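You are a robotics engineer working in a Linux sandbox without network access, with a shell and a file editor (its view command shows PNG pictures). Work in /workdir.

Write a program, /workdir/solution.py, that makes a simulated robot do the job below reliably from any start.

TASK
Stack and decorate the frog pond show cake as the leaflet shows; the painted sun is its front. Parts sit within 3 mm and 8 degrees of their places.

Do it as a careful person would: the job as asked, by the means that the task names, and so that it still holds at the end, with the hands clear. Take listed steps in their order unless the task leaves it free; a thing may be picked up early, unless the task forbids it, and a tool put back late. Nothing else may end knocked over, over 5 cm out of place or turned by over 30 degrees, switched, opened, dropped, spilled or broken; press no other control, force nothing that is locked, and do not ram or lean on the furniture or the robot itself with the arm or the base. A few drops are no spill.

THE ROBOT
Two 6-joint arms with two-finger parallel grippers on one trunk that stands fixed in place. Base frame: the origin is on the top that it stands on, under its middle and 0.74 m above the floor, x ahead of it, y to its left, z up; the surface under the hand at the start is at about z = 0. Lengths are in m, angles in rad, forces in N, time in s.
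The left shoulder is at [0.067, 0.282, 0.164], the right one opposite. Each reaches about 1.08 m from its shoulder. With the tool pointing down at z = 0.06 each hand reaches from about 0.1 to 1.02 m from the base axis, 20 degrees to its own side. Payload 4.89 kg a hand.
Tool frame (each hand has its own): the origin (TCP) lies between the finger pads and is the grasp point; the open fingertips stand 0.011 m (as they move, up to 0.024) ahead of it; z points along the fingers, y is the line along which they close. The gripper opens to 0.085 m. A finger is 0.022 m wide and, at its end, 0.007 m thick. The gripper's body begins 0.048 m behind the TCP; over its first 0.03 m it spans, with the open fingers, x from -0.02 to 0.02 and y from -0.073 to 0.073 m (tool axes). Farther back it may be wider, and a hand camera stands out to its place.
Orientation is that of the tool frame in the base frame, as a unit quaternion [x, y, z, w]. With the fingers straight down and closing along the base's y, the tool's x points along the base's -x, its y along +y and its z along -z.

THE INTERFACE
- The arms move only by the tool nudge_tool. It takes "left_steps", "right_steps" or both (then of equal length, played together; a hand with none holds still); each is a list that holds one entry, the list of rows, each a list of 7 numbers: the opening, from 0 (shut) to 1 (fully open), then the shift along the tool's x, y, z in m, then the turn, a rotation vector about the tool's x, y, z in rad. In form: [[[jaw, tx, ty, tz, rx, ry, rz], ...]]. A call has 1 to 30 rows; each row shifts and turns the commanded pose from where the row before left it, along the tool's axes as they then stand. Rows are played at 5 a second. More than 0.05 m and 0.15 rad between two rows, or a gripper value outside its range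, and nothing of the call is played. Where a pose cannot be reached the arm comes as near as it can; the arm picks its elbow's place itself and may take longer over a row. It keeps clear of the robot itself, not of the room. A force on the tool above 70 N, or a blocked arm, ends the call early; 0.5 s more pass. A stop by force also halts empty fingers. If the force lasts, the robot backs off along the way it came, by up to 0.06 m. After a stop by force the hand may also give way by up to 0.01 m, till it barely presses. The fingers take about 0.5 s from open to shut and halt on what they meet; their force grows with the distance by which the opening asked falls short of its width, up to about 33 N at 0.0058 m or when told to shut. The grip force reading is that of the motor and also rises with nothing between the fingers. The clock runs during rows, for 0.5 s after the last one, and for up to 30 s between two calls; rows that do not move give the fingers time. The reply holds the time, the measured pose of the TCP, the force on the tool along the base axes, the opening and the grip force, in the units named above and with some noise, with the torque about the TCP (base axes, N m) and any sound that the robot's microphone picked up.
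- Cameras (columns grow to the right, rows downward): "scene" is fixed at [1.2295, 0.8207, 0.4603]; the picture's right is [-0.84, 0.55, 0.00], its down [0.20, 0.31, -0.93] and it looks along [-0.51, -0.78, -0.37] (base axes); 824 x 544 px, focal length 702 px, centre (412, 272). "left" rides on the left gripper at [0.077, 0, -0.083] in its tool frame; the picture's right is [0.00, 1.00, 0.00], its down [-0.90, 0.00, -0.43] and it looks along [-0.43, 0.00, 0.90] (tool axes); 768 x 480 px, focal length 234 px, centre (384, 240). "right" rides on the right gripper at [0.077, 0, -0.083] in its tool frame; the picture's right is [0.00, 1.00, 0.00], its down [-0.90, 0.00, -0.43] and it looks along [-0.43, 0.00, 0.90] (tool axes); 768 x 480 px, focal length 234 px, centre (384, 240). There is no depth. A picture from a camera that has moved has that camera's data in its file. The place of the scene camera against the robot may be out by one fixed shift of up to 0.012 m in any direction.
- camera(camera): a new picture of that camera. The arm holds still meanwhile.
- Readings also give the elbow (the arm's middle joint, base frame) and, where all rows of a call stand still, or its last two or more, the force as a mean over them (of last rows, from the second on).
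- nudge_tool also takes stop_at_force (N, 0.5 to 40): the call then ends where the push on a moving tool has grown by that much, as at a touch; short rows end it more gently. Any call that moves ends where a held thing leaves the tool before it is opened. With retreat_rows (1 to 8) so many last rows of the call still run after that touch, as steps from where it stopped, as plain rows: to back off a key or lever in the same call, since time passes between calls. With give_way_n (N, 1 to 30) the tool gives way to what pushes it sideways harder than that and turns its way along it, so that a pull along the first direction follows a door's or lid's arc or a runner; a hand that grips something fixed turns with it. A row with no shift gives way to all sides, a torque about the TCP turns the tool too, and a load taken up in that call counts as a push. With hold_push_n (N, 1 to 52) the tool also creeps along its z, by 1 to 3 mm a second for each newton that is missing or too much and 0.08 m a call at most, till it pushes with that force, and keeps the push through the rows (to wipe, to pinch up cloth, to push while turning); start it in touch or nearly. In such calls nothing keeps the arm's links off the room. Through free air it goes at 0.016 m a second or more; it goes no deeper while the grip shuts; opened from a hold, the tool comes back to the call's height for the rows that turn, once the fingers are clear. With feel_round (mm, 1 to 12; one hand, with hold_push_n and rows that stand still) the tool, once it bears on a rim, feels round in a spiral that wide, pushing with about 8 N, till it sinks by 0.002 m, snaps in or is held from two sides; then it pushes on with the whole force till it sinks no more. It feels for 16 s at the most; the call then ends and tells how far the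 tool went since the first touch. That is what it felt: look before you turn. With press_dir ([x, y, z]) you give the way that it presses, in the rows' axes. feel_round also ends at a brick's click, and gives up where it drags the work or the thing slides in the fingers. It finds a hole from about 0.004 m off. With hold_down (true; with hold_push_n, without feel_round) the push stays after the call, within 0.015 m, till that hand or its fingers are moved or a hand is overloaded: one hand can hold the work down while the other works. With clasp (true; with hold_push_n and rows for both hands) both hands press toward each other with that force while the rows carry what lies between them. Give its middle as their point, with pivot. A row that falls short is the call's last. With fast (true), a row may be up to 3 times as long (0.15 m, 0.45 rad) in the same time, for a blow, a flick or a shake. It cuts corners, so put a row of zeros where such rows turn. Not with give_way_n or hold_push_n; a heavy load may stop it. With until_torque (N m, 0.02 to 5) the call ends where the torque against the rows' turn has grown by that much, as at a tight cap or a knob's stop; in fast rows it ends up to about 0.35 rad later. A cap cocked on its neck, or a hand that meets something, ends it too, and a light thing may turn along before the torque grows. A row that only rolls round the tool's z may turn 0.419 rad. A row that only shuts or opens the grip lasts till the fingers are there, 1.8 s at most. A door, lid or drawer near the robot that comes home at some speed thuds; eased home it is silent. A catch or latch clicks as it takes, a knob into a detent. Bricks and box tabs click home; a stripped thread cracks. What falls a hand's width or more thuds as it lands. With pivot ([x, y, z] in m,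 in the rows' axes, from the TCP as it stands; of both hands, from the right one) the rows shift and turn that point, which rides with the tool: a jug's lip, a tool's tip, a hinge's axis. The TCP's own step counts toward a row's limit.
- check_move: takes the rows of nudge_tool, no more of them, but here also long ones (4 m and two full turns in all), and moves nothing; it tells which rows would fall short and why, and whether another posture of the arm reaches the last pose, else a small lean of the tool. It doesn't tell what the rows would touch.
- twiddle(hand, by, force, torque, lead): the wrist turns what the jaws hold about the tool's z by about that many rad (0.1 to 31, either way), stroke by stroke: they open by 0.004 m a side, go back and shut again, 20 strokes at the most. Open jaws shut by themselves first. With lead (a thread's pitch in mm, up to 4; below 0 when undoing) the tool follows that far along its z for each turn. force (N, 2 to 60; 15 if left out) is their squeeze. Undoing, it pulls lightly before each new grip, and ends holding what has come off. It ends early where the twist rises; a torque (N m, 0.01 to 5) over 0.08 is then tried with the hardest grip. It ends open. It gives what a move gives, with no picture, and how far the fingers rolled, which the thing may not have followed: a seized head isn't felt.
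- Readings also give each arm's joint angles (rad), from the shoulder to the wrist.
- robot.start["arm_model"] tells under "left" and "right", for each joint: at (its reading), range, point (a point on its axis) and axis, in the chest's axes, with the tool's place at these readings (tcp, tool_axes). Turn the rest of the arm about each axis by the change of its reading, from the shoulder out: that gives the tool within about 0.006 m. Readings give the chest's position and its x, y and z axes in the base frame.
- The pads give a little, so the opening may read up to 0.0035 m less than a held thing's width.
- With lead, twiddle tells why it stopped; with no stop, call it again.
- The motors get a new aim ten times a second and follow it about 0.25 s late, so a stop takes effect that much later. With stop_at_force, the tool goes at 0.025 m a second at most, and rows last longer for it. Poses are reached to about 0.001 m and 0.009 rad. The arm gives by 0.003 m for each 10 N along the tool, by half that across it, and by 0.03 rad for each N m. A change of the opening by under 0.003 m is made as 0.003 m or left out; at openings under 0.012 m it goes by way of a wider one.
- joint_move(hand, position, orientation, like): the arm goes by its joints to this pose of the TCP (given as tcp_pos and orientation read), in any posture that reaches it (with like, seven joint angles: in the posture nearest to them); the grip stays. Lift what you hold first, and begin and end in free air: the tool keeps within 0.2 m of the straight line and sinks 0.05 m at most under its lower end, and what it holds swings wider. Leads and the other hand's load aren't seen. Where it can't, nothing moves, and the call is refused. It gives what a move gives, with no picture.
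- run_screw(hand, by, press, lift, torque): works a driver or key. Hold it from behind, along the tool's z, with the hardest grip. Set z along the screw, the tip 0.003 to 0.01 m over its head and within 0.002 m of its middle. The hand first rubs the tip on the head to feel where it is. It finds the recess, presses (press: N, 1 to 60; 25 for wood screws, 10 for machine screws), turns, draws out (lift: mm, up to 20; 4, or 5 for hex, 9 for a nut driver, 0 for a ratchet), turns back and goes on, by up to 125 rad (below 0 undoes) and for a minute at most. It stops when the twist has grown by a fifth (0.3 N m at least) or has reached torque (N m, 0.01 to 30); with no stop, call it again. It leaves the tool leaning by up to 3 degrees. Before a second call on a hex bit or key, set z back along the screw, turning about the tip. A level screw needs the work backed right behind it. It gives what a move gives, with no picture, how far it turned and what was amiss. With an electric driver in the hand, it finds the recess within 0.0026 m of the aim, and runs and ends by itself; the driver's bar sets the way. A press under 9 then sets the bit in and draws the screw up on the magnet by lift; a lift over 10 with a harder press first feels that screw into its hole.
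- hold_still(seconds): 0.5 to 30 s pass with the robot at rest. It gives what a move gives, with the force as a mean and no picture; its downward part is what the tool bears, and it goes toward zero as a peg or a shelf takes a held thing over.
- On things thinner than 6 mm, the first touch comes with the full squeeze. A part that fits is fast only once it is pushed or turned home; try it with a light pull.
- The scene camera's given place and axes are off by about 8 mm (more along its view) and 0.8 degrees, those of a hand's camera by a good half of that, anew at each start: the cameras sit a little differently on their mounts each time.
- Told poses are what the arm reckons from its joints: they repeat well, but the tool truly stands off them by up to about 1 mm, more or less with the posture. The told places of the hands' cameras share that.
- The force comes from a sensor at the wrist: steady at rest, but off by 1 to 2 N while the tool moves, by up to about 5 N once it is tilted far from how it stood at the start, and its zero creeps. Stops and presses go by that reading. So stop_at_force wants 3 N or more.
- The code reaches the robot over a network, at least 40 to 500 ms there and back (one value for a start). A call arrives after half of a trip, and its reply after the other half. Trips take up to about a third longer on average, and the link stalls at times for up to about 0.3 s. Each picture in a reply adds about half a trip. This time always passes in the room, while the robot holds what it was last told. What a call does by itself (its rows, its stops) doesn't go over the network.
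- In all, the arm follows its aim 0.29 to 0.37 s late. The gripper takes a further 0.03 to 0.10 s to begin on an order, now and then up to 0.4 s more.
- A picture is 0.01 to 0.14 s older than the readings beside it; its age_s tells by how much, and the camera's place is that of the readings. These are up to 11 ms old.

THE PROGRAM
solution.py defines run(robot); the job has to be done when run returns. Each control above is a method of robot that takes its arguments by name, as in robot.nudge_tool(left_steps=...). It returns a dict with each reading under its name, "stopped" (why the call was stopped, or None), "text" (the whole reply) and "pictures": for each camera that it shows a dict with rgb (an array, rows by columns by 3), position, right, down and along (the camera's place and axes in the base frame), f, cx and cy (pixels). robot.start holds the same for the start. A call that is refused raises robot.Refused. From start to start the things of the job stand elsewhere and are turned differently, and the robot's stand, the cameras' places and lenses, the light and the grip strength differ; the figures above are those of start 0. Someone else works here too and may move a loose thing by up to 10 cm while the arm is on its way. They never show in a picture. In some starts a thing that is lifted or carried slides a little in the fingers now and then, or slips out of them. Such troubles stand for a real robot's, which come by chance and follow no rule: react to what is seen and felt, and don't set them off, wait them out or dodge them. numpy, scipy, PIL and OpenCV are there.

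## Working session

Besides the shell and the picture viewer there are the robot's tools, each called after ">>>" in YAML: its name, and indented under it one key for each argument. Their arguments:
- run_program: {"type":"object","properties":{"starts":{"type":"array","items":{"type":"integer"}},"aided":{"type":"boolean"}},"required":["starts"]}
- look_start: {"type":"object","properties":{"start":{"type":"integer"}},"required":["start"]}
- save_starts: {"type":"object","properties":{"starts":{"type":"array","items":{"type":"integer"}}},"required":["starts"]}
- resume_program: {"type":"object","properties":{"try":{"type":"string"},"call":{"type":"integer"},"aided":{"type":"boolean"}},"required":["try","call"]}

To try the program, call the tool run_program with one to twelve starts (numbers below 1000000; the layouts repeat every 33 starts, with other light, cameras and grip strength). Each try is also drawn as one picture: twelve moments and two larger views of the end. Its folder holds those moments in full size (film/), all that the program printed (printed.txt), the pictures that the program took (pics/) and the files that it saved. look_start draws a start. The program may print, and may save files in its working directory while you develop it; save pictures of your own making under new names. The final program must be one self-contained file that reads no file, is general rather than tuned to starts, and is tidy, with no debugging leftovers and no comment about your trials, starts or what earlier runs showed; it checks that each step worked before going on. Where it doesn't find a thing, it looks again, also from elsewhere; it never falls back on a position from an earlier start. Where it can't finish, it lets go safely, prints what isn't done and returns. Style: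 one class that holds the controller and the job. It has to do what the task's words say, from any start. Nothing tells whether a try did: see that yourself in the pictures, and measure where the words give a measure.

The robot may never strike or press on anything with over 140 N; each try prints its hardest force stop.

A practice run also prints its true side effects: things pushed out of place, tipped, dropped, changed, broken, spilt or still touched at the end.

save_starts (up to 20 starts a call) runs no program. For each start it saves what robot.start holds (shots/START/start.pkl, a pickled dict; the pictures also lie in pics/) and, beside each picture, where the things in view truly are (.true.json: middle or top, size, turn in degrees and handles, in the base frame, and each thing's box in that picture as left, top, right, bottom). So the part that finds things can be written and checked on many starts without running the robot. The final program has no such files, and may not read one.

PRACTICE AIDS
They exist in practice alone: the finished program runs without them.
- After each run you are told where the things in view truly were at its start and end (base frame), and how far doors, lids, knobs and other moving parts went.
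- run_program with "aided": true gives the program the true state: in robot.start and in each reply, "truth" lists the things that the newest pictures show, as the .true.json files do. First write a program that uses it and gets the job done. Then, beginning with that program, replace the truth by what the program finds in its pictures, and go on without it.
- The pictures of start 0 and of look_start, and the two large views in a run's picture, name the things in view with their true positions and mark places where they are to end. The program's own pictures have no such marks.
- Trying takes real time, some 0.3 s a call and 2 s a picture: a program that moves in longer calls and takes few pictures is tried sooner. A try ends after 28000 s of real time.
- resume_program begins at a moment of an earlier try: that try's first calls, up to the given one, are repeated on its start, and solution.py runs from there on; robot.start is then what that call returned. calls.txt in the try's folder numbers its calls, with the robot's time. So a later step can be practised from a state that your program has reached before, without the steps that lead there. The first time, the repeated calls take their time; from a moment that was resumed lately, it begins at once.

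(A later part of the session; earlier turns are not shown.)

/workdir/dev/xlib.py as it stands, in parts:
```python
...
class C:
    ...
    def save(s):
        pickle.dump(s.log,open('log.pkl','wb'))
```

```bash
cd /workdir; d=$(ls -d runs/* | tail -1); ls $d; cut -c1-230 $d/printed.txt
```

```text
calls.txt
film
film.png
log.pkl
pics
printed.txt
solution.py
right [ 0.45 -0.4   0.35] [0.448, -0.3829, 0.349] [-0.002, 1.0, 0.004, 0.001] F [-0.1, 0.1, 0.1] gap 0.0852 0.0 stopped in row 8 (right hand): the arm was blocked (forearm on something outside); the commanded pose is now the measu
left [0.72 0.06 0.3 ] [0.7196, 0.0598, 0.3003] [0.0, 1.0, 0.0, 0.0] F [-0.4, 0.6, 0.1] gap 0.0852 0.0 None 7.0
left [0.717 0.062 0.2  ] [0.7165, 0.062, 0.2007] [0.0, 1.0, 0.0, 0.0] F [-0.5, 1.1, 0.5] gap 0.0852 0.0 None 9.9
left [0.757 0.062 0.14 ] [0.7569, 0.0618, 0.1404] [0.0, 1.0, 0.0, 0.0] F [-0.2, 0.4, 0.2] gap 0.0852 0.1 None 12.1
left [0.737  0.0966 0.15  ] [0.7374, 0.0967, 0.15] [-0.5, 0.866, -0.001, 0.002] F [0.0, -0.3, -0.9] gap 0.0852 0.1 None 15.6
left [0.717 0.062 0.15 ] [0.717, 0.062, 0.15] [0.866, -0.5, 0.0, -0.001] F [0.4, 0.8, 0.2] gap 0.0852 0.1 None 19.0
left [0.6888 0.0723 0.2   ] [0.6904, 0.0726, 0.1968] [0.98, -0.197, -0.001, 0.001] F [0.3, 0.1, -0.3] gap 0.0852 0.1 None 21.6
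left [0.702 0.036 0.25 ] [0.7017, 0.0355, 0.246] [-0.479, 0.878, -0.001, 0.002] F [0.4, 0.7, -0.5] gap 0.0852 0.1 None 26.0
left [0.687 0.062 0.15 ] [0.6885, 0.0622, 0.1462] [0.023, 1.0, -0.003, 0.002] F [-0.2, -0.1, 0.2] gap 0.0852 0.2 None 29.4
left [0.737  0.0274 0.15  ] [0.7365, 0.0252, 0.1467] [0.522, 0.853, -0.002, -0.001] F [-0.1, 1.1, 0.4] gap 0.0852 0.0 None 32.8
left [0.697  0.0274 0.18  ] [0.6971, 0.027, 0.1764] [0.878, 0.478, -0.002, 0.001] F [0.3, -0.2, 0.3] gap 0.0852 0.0 None 36.2
left [ 0.757  -0.0073  0.25  ] [0.7552, -0.0103, 0.2459] [0.522, 0.853, 0.001, 0.002] F [0.4, 0.8, -1.0] gap 0.0852 0.0 None 39.7
left [0.7442 0.062  0.1727] [0.7454, 0.0593, 0.1691] [0.024, 0.976, -0.008, 0.215] F [1.3, 0.5, 0.4] gap 0.0852 0.0 None 43.3
left [0.7452 0.062  0.1497] [0.7468, 0.0594, 0.1458] [0.024, 0.985, 0.004, -0.172] F [-0.3, 0.8, 0.3] gap 0.0852 0.1 None 46.4
left [0.747 0.062 0.16 ] [0.7485, 0.0592, 0.1559] [0.024, 0.976, 0.215, 0.006] F [-0.3, -0.1, -0.8] gap 0.0852 0.0 None 49.1
left [0.747 0.062 0.16 ] [0.7481, 0.0592, 0.156] [0.024, 0.976, -0.218, -0.005] F [1.3, 0.8, 0.0] gap 0.0852 0.1 None 52.4
left [0.62 0.16 0.22] [0.6261, 0.1631, 0.2154] [0.023, 0.985, 0.002, -0.17] F [-0.5, 1.1, -0.8] gap 0.0852 0.1 None 54.6
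left [0.6097 0.16   0.0922] [0.6159, 0.1639, 0.0878] [0.023, 0.976, 0.004, -0.216] F [-0.3, 0.0, 0.2] gap 0.0852 0.0 None 56.5
left [0.5897 0.17   0.0622] [0.5964, 0.1747, 0.0582] [0.023, 0.976, 0.004, -0.216] F [-0.7, 0.5, -0.2] gap 0.0852 0.1 None 58.5
left [0.5897 0.08   0.0622] [0.5919, 0.085, 0.0581] [0.023, 0.976, 0.004, -0.216] F [0.1, 0.8, -0.1] gap 0.0852 0.1 None 61.0
left [0.5897 0.08   0.1422] [0.592, 0.0847, 0.1384] [0.023, 0.976, 0.004, -0.216] F [-0.5, 0.4, -1.7] gap 0.0852 0.1 None 63.1
left [0.66 0.3  0.25] [0.6729, 0.302, 0.246] [0.024, 1.0, -0.003, -0.002] F [0.7, 0.5, 0.1] gap 0.0852 0.1 None 65.8
left [0.645  0.4477 0.0559] [0.6647, 0.4495, 0.0515] [0.678, 0.648, -0.25, 0.239] F [1.1, 0.1, -0.9] gap 0.0852 0.1 None 69.8
left [0.645  0.4278 0.0655] [0.6642, 0.429, 0.0611] [0.641, 0.612, -0.335, 0.319] F [2.1, 1.1, -1.8] gap 0.0852 0.1 None 72.0
left [0.6  0.45 0.2 ] [0.6198, 0.4542, 0.196] [0.68, 0.648, -0.247, 0.237] F [1.0, 0.2, -1.3] gap 0.0852 0.1 None 74.2
left [0.55   0.3078 0.0755] [0.5625, 0.3138, 0.0712] [0.64, 0.613, -0.333, 0.321] F [2.3, 0.7, -1.1] gap 0.0852 0.0 None 76.5
left [0.6  0.45 0.25] [0.6193, 0.454, 0.2456] [0.679, 0.648, -0.249, 0.238] F [0.8, 0.4, -0.6] gap 0.0852 0.0 None 79.3
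left [0.6221 0.3235 0.1056] [0.6364, 0.3258, 0.1015] [0.88, 0.214, -0.412, 0.1] F [-0.6, 1.4, -1.7] gap 0.0852 0.1 None 82.2
left [0.7  0.35 0.3 ] [0.7155, 0.3495, 0.2962] [0.723, 0.69, -0.002, 0.0] F [-0.3, 0.4, -0.8] gap 0.0852 0.1 None 85.7
left [0.65 0.25 0.14] [0.6605, 0.2516, 0.1364] [0.023, 1.0, -0.002, 0.0] F [0.3, 0.5, 0.7] gap 0.0852 0.1 None 89.6
left [0.7  0.35 0.3 ] [0.7148, 0.3496, 0.2957] [0.023, 1.0, -0.003, 0.0] F [0.1, 0.2, -0.3] gap 0.0852 0.2 None 92.1
right [ 0.68 -0.32  0.15] [0.6793, -0.3204, 0.1499] [-0.002, 1.0, -0.003, -0.001] F [0.0, 0.2, 0.0] gap 0.0852 0.0 None 94.9
right [ 0.86 -0.3   0.12] [0.8591, -0.3006, 0.1198] [-0.001, 1.0, -0.003, -0.001] F [-0.7, 0.0, -0.2] gap 0.0852 0.1 None 97.7
right [ 0.6 -0.3  0.2] [0.5997, -0.3006, 0.2003] [-0.001, 0.985, -0.001, 0.174] F [0.1, -0.5, 0.8] gap 0.0852 0.0 None 100.7
right [ 0.65 -0.35  0.2 ] [0.6159, -0.3042, 0.1991] [-0.271, 0.934, 0.095, 0.211] F [-0.2, -0.9, 2.1] gap 0.0852 0.1 stopped in row 7 (right hand): the arm was blocked (forearm on something outside); the commanded pose is now the 
right [ 0.65   -0.3588  0.1013] [0.6162, -0.2928, 0.1934] [-0.299, 0.921, 0.113, 0.221] F [-0.5, -0.7, 1.8] gap 0.0852 0.2 stopped in row 3 (right hand): the arm was blocked (forearm on something outside); the commanded pose is no
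right [ 0.8  -0.35  0.2 ] [0.6308, -0.2957, 0.1941] [-0.334, 0.908, 0.124, 0.222] F [-0.3, -0.8, 2.2] gap 0.0852 0.0 stopped in row 3 (right hand): the arm was blocked; the commanded pose is now the measured one 107.3
right [ 0.8    -0.3088  0.0863] [0.6327, -0.2933, 0.1928] [-0.344, 0.903, 0.126, 0.226] F [-0.3, -0.9, 2.1] gap 0.0852 0.1 stopped in row 2 (right hand): the arm was blocked (forearm on something outside); the commanded pose is no
right [ 0.7 -0.3  0.3] [0.6321, -0.2919, 0.1932] [-0.35, 0.9, 0.128, 0.226] F [0.1, -1.0, 1.8] gap 0.0852 0.1 stopped in row 2 (right hand): the arm was blocked; the commanded pose is now the measured one 110.1
left [0.62 0.05 0.33] [0.6217, 0.053, 0.3273] [0.023, 1.0, 0.0, 0.0] F [0.5, 0.6, -0.3] gap 0.0852 0.0 None 112.5
right [ 0.62   -0.0922  0.4147] [0.6204, -0.0923, 0.4144] [0.597, -0.597, -0.381, -0.377] F [1.0, -1.0, 5.0] gap 0.0852 0.1 None 115.5
left [0.62 0.05 0.33] [0.6221, 0.054, 0.3275] [0.724, 0.69, -0.002, 0.002] F [1.1, 0.4, 0.0] gap 0.0852 0.0 None 119.6
left [0.62 0.05 0.33] [0.6221, 0.054, 0.3274] [0.724, 0.69, -0.002, 0.002] F [1.0, 0.4, 0.0] gap 0.0353 0.0 None 122.2
left [0.62 0.05 0.33] [0.6221, 0.0539, 0.3274] [0.724, 0.69, -0.002, 0.002] F [1.0, 0.5, -0.1] gap 0.0 23.9 None 125.5
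```

```bash
cd /workdir; cat > dev/vu.py <<'E'
import pickle,numpy as np,cv2
from PIL import Image,ImageDraw
def sheet(ims,name,cols=2,labels=None):
    h=max(i.shape[0] for i in ims);w=max(i.shape[1] for i in ims)
    rows=(len(ims)+cols-1)//cols
    W=np.zeros((rows*h,cols*w,3),np.uint8)
    for k,i in enumerate(ims):
        i=np.ascontiguousarray(i if i.ndim==3 else np.dstack([i]*3)).copy()
        if labels: cv2.putText(i,str(labels[k]),(3,14),0,0.5,(255,0,0),1,cv2.LINE_AA)
        W[k//cols*h:k//cols*h+i.shape[0],k%cols*w:k%cols*w+i.shape[1]]=i
    Image.fromarray(W).save('/workdir/v/'+name+'.png')
def zoom(im,x0,y0,x1,y1,k):
    return cv2.resize(im[y0:y1,x0:x1],None,fx=k,fy=k,interpolation=cv2.INTER_CUBIC)
E
cd dev; python3 - <<'E'
from vu import *
L=pickle.load(open('../runs/004_start0/log.pkl','rb'))
print([(i,p['tag']) for i,p in enumerate(L)])
sheet([L[i]['rgb'] for i in (15,16,17,18,19,20,21,22)],'a',2,(15,16,17,18,19,20,21,22))
sheet([L[i]['rgb'] for i in (23,24,27,28,29,30,31,32)],'b',2,(23,24,27,28,29,30,31,32))
E
```

```text
[(0, 'cake'), (1, 'cake'), (2, 'cake'), (3, 'cake'), (4, 'cake'), (5, 'cake'), (6, 'cake'), (7, 'cake'), (8, 'cake'), (9, 'cake'), (10, 'cake'), (11, 'cake'), (12, 'cake'), (13, 'cake'), (14, 'leaf'), (15, 'leaf'), (16, 'leaf'), (17, 'leaf'), (18, 'pad'), (19, 'pad'), (20, 'lily'), (21, 'rush'), (22, 'frog'), (23, 'mid'), (24, 'small'), (25, 'mid'), (26, 'small'), (27, 'grip'), (28, 'grip'), (29, 'grip'), (30, 'own'), (31, 'grip'), (32, 'own'), (33, '')]
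```

View /workdir/v/a.png

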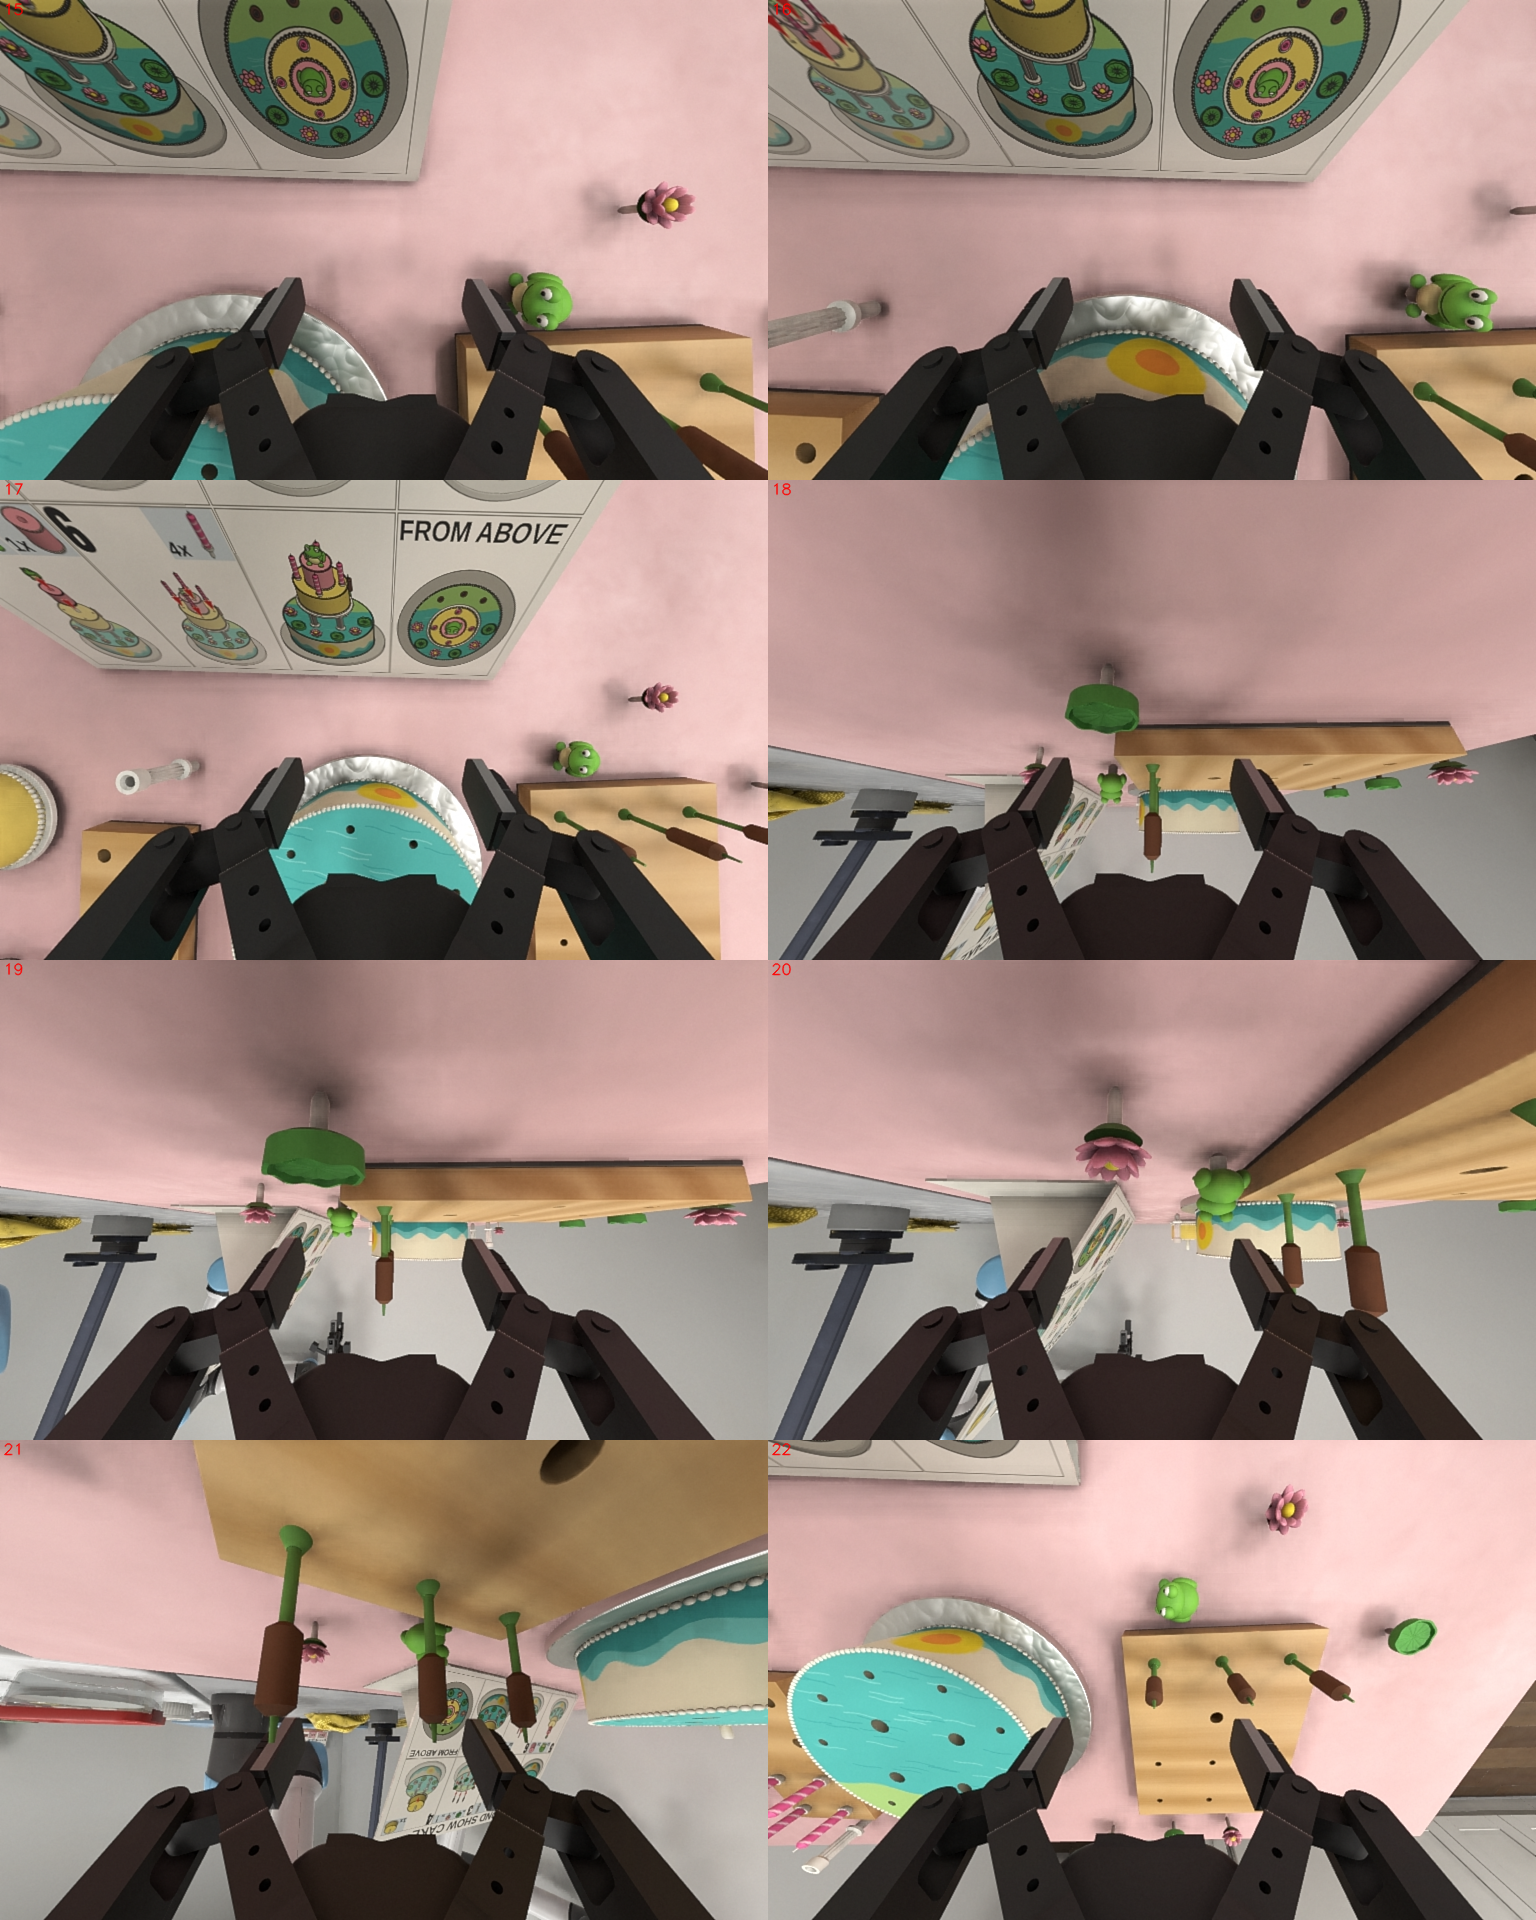

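View /workdir/v/b.png

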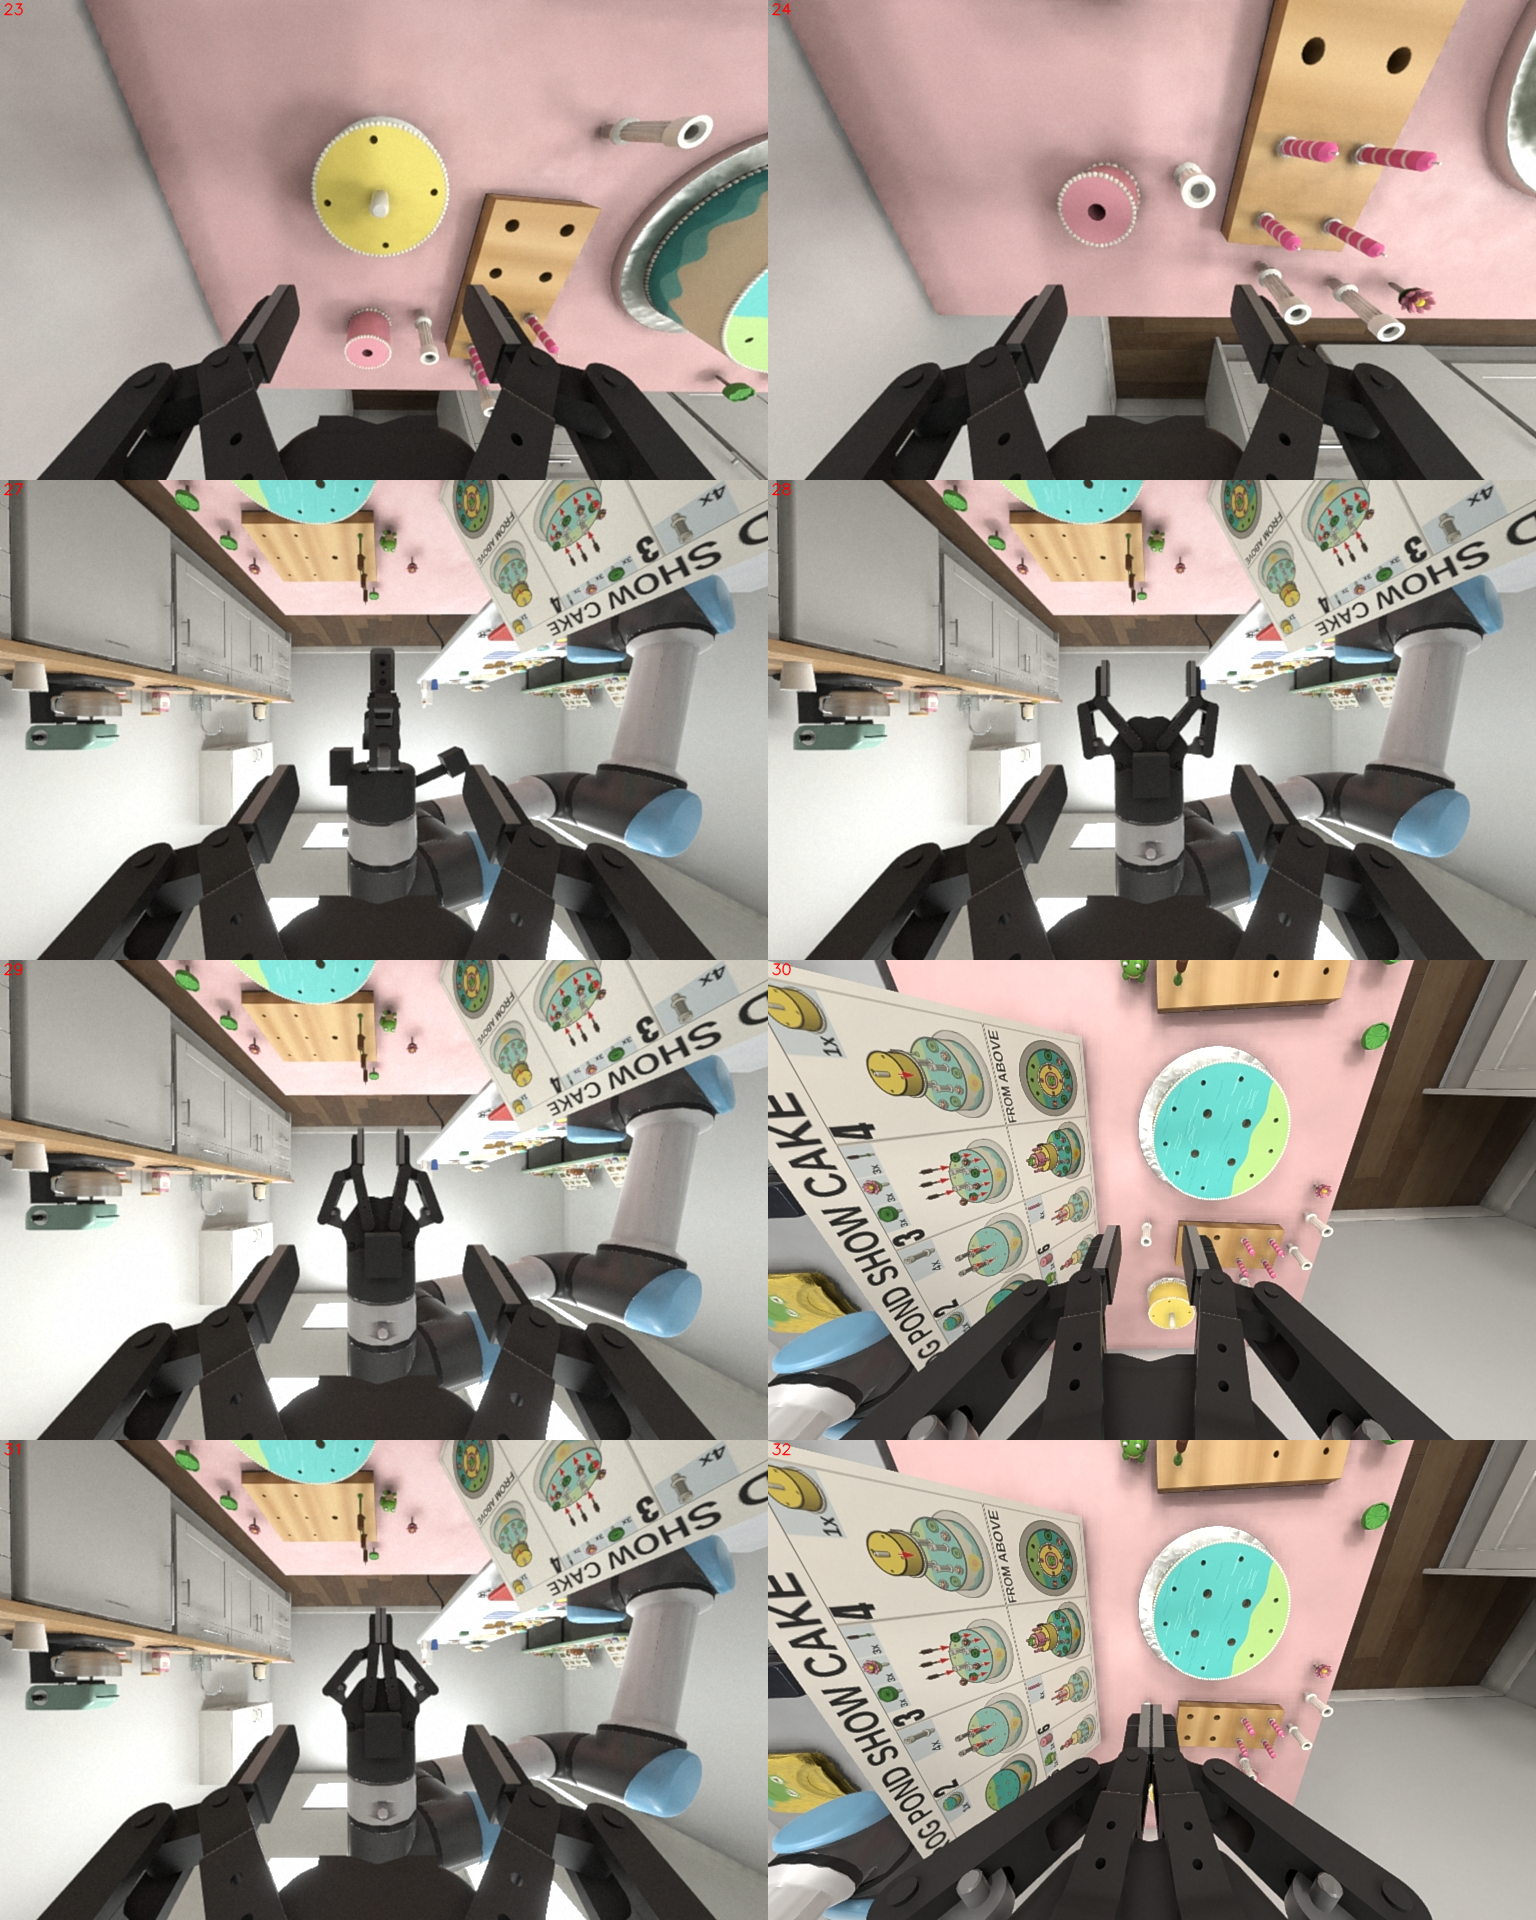

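```bash
cd /workdir/dev; python3 - <<'E'
from vu import *
from scipy.optimize import least_squares
L=pickle.load(open('../runs/004_start0/log.pkl','rb'))
def ray(P,u,v): return P['along']+P['right']*(u-P['cx'])/P['f']+P['down']*(v-P['cy'])/P['f']
def proj(P,X):
    d=X-P['position']; z=d@P['along']; return np.stack([P['cx']+P['f']*(d@P['right'])/z,P['cy']+P['f']*(d@P['down'])/z],-1)
def tri(obs):
    A=np.zeros((3,3));b=np.zeros(3)
    for P,u,v in obs:
        d=ray(P,u,v);d/=np.linalg.norm(d);M=np.eye(3)-np.outer(d,d);A+=M;b+=M@P['position']
    return np.linalg.solve(A,b)
c=tri([(L[15],314,80),(L[16],1270-768,84),(L[17],453,629-480)])
c1=tri([(L[15],420,180),(L[16],1311-768,180),(L[17],490,678-480)])
c2=tri([(L[17],581,517-480),(L[30],(985-768),(1025-960))])
c3=tri([(L[17],101,668-480),(L[30],1110-768,1290-960)])
print(c,c1,c2,c3)
ex=np.array([0.055,1,0.]);ex/=np.linalg.norm(ex)
ey=c1-c;ey-=ex*(ey@ex);ey/=np.linalg.norm(ey);print(ey)
ims=[]
for i,cc,w in((15,c,0.052),(16,c,0.052),(16,c-ex*0.1-ey*0.01,0.06),(17,c-ex*0.2-ey*0.02,0.12)):
    g=np.linspace(-w,w,750);X=cc+g[None,:,None]*ex+g[:,None,None]*ey
    uv=proj(L[i],X).astype(np.float32)-0.5
    ims.append(cv2.remap(L[i]['rgb'],uv[...,0],uv[...,1],cv2.INTER_CUBIC))
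sheet(ims,'a')
E
```

```text
[0.48582401 0.14652574 0.05345953] [ 0.51942565  0.20434237 -0.0077401 ] [0.4586374  0.19435662 0.1217736 ] [ 0.32389703 -0.94520948 -0.61227118]
[ 0.44391794 -0.02441549 -0.89573475]
```

View /workdir/v/a.png

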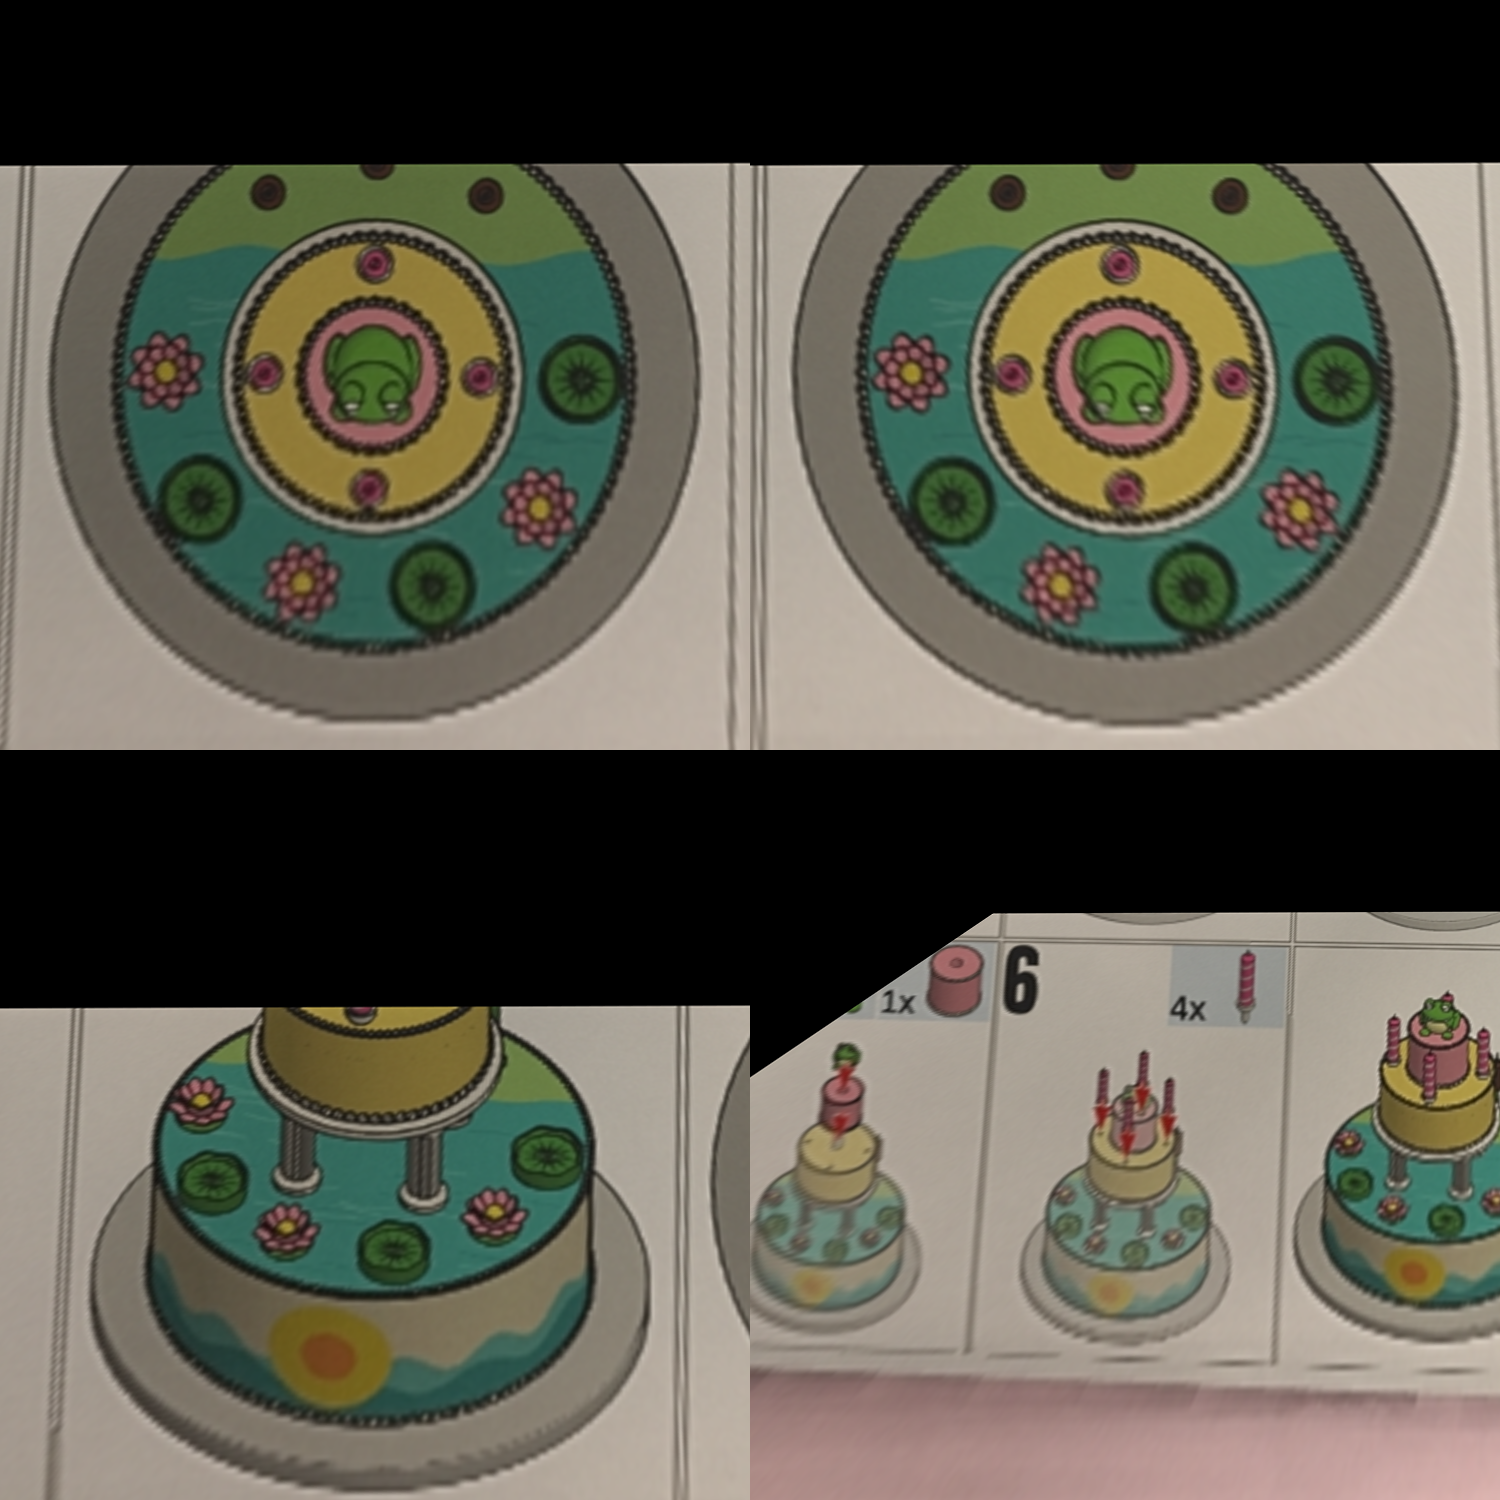

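```bash
cd /workdir/dev; cat >> vu.py <<'E'
from scipy.spatial.transform import Rotation as Rot
def ray(P,u,v): return P['along']+P['right']*(u-P['cx'])/P['f']+P['down']*(v-P['cy'])/P['f']
def proj(P,X):
    d=X-P['position']; z=d@P['along']; return np.stack([P['cx']+P['f']*(d@P['right'])/z,P['cy']+P['f']*(d@P['down'])/z],-1)
def tri(obs):
    A=np.zeros((3,3));b=np.zeros(3)
    for P,u,v in obs:
        d=ray(P,u,v);d/=np.linalg.norm(d);M=np.eye(3)-np.outer(d,d);A+=M;b+=M@P['position']
    return np.linalg.solve(A,b)
def fix(P,x):
    R=np.stack([P['right'],P['down'],P['along']],1);U,_,V=np.linalg.svd(R);R=U@V
    R2=R@Rot.from_rotvec(x[3:6]).as_matrix();Q=dict(P)
    Q.update(position=P['position']+R@x[:3],right=R2[:,0],down=R2[:,1],along=R2[:,2])
    if len(x)>6: Q['f']=P['f']*(1+x[6])
    return Q
def warp(P,c,ex,ey,w,h,res):
    gx=np.arange(-w,w+1e-9,res);gy=np.arange(-h,h+1e-9,res)
    X=c+gx[None,:,None]*ex+gy[:,None,None]*ey
    uv=proj(P,X).astype(np.float32)-0.5
    return cv2.remap(P['rgb'],uv[...,0],uv[...,1],cv2.INTER_CUBIC),X
E
cat > ba.py <<'E'
from vu import *
from scipy.optimize import least_squares
L=pickle.load(open('../runs/004_start0/log.pkl','rb'))[:14]
a=np.radians([45,135,225,315,0,180,216,252,288,324,60,90,120]);r=np.array([.036]*4+[.078]*6+[.078]*3)
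H=np.stack([r*np.cos(a),r*np.sin(a)],1);hr=np.array([.0055]*4+[.0035]*9)
def world(H,k):
    c,s=np.cos(k[3]),np.sin(k[3]);return np.c_[k[0]+c*H[:,0]-s*H[:,1],k[1]+s*H[:,0]+c*H[:,1],np.full(len(H),k[2])]
k=np.array([.717,.062,.08,np.radians(-105)]);x=np.zeros(7)
for it in range(3):
    obs=[];rad=[[] for _ in H]
    for i,P in enumerate(L):
        Q=fix(P,x)
        for j,X in enumerate(world(H,k)):
            w=0.014 if it==0 else hr[j]+0.004
            im,XX=warp(Q,X,np.array([1.,0,0]),np.array([0,1.,0]),w,w,0.0002)
            g=im[...,1].astype(float);bg=np.median(g[[0,-1]]);bg=np.percentile(g,70)
            if bg<100 or (g[[0,-1]].min()<0.6*bg or g[:,[0,-1]].min()<0.6*bg): continue
            m=g<0.68*bg
            if m.sum()<100: continue
            c=XX[m].mean(0);obs.append((i,j,proj(Q,c)));rad[j].append(np.sqrt(m.sum()/np.pi)*0.2)
    def res(p):
        W=np.c_[p[7:33].reshape(13,2),np.full(13,p[33])];Qs=[fix(P,p[:7]) for P in L];out=[]
        for i,j,uv in obs:
            e=proj(Qs[i],W[j]);d=(e-[384,240])/234;e=e+(e-[384,240])*p[34]*(d@d);out.append(e-uv)
        return np.r_[np.concatenate(out),p[34]*K1,p[6]*KF]
    for K1,KF in((0,0),(1e5,0),(1e5,1e5)):
        s=least_squares(res,np.r_[x,world(H,k)[:,:2].ravel(),k[2],0],loss='soft_l1',x_scale='jac');p=s.x
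        print(it,len(obs),'rms',np.sqrt(np.mean(s.fun**2)).round(3),'t',(p[:3]*1e3).round(2),'r',np.degrees(p[3:6]).round(2),'f',p[6].round(4),'z',p[33].round(5),'k1',p[34].round(4))
    x=p[:7];W=p[7:33].reshape(13,2)
    k[:2]=W[:4].mean(0);k[2]=p[33]
    z=(W-k[:2])@[1,1j];k[3]=np.angle((z*np.exp(-1j*a)).sum());z=z*np.exp(-1j*k[3]);H=np.c_[z.real,z.imag]
print(k,np.degrees(k[3]));print(np.c_[abs(z)*1e3,np.degrees(np.angle(z)),[np.mean(r) for r in rad]].round(2))
e=s.fun[:-2].reshape(-1,2)
for i in range(14):
    m=[n for n,o in enumerate(obs) if o[0]==i];print(i,len(m),e[m].mean(0).round(2),e[m].std(0).round(2))
np.save('calL0.npy',x)
E
python3 ba.py
```

```text
0 153 rms 1.109 t [ 0.69  1.12 -6.52] r [-0.1  -0.23 -0.42] f -0.0016 z 0.08099 k1 0.0035
0 153 rms 1.115 t [ 0.68  1.01 -6.13] r [-0.14 -0.23 -0.42] f -0.0028 z 0.08101 k1 0.0
0 153 rms 1.119 t [ 0.68  1.07 -6.52] r [-0.12 -0.23 -0.42] f -0.0 z 0.08097 k1 0.0
1 175 rms 0.143 t [ 0.73  1.05 -6.39] r [-0.14 -0.26 -0.38] f -0.0011 z 0.08119 k1 -0.0009
1 175 rms 0.143 t [ 0.74  1.08 -6.51] r [-0.13 -0.26 -0.38] f -0.0008 z 0.08118 k1 -0.0
1 175 rms 0.144 t [ 0.74  1.09 -6.61] r [-0.12 -0.26 -0.38] f -0.0 z 0.08117 k1 -0.0
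2 175 rms 0.143 t [ 0.74  1.05 -6.38] r [-0.14 -0.26 -0.38] f -0.0011 z 0.0812 k1 -0.0009
2 175 rms 0.143 t [ 0.74  1.08 -6.5 ] r [-0.13 -0.26 -0.38] f -0.0008 z 0.08119 k1 -0.0
2 175 rms 0.143 t [ 0.74  1.09 -6.6 ] r [-0.12 -0.26 -0.38] f -0.0 z 0.08118 k1 -0.0
[ 0.71625279  0.0619693   0.08117831 -1.83949635] -105.39537724074474
[[ 3.9580e+01  4.5010e+01  6.1300e+00]
 [ 3.9580e+01  1.3498e+02  6.1600e+00]
 [ 3.9590e+01 -1.3499e+02  6.1800e+00]
 [ 3.9580e+01 -4.5010e+01  6.1800e+00]
 [ 7.7020e+01  2.0000e-02  3.2100e+00]
 [ 7.6950e+01  1.7996e+02  3.2000e+00]
 [ 7.6960e+01 -1.4399e+02  3.2200e+00]
 [ 7.6980e+01 -1.0798e+02  3.2000e+00]
 [ 7.7040e+01 -7.1990e+01  3.2200e+00]
 [ 7.7000e+01 -3.5980e+01  3.2400e+00]
 [ 7.7030e+01  5.8010e+01  3.1800e+00]
 [ 7.7060e+01  8.9990e+01  3.1800e+00]
 [ 7.7040e+01  1.2196e+02  3.1700e+00]]
0 13 [0.01 0.03] [0.03 0.04]
1 13 [-0.05  0.08] [0.1  0.11]
2 13 [ 0.   -0.02] [0.09 0.06]
3 12 [-0.    0.11] [0.09 0.1 ]
4 13 [0.32 0.13] [0.06 0.07]
5 13 [-0.11 -0.02] [0.02 0.02]
6 12 [-0.12 -0.07] [0.05 0.06]
7 13 [-0.   -0.25] [0.04 0.06]
8 13 [ 0.02 -0.09] [0.08 0.1 ]
9 13 [-0.14 -0.01] [0.07 0.05]
10 11 [-0.13 -0.23] [0.06 0.04]
11 12 [0.14 0.04] [0.05 0.04]
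12 12 [0.15 0.09] [0.11 0.07]
13 12 [-0.07  0.23] [0.1  0.07]
```

```bash
cd /workdir/dev; cat >> vu.py <<'E'
def grid(P,c,ex,ey,w,h,res,step=0.005,gain=1,off=(0,0)):
    im,X=warp(P,c+off[0]*ex+off[1]*ey,ex,ey,w,h,res)
    im=(255*(im/255.)**(1/gain)).astype(np.uint8);o=im.copy()
    for k in range(-60,61):
        x=int(round((k*step+w-off[0])/res));y=int(round((k*step+h-off[1])/res))
        cv2.line(o,(x,0),(x,9999),(0,0,255),1);cv2.line(o,(0,y),(9999,y),(0,0,255),1)
    im=(0.75*im+0.25*o).astype(np.uint8)
    for k in range(-60,61,2):
        x=int(round((k*step+w-off[0])/res));y=int(round((k*step+h-off[1])/res))
        cv2.putText(im,'%g'%round(k*step*1e3,1),(x-6,im.shape[0]-3),0,0.35,(0,0,255),1,cv2.LINE_AA);cv2.putText(im,'%g'%round(-k*step*1e3,1),(0,y+3),0,0.35,(0,0,255),1,cv2.LINE_AA)
    return im
def side(P,c,w,h,res,**k):
    d=np.array(c)-P['position'];d[2]=0;d/=np.linalg.norm(d)
    return grid(P,np.array(c),np.array([d[1],-d[0],0]),np.array([0,0,-1.]),w,h,res,**k)
E
python3 - <<'E'
from vu import *
L=pickle.load(open('../runs/004_start0/log.pkl','rb'));x=np.load('calL0.npy')
ims=[]
for i in (27,28,29,31):
    P=L[i];st=P['state'];ims.append(side(P,st['left_tcp_pos'],0.11,0.13,0.0005,step=0.01,gain=2,off=(0,-0.095)))
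sheet(ims,'a',4)
F=[fix(P,x) for P in L]
pad=tri([(F[18],1102-768,710-480),(F[19],313,1168-960),(F[22],1414-768,1636-1440)]);print(pad)
lily=tri([(F[15],672,205),(F[17],664,697-480),(F[22],1290-768,1510-1440)]);print(lily)
rush=tri([(F[21],295,1540-1440),(F[22],1290-768,1659-1440)]);print(rush)
rush2=tri([(F[21],428,1586-1440),(F[22],1221-768,1661-1440)]);print(rush2)
rush3=tri([(F[21],510,1617-1440),(F[22],1154-768,1663-1440)]);print(rush3)
frog=tri([(F[15],545,308),(F[17],586,760-480),(F[22],1170-768,1600-1440)]);print(frog)
ims=[side(F[19],[*pad[:2],0],.025,.03,.0001,off=(0,-.025),gain=1.3),side(F[20],[*lily[:2],0],.025,.03,.0001,off=(0,-.025),gain=1.3),side(F[21],[*rush[:2],0.02],.025,.045,.00015,off=(0,-.04),gain=1.3),side(F[20],[*frog[:2],0],.03,.036,.00012,off=(0,-.03),gain=1.3)]
sheet(ims,'b',4)
E
```

```text
[0.64392401 0.47834113 0.02472093]
[0.54949313 0.35061315 0.02944362]
[0.66086137 0.37710241 0.02448798]
[0.66086647 0.31468347 0.02348872]
[0.66071196 0.25272556 0.02416744]
[0.60449187 0.2670071  0.03906252]
```

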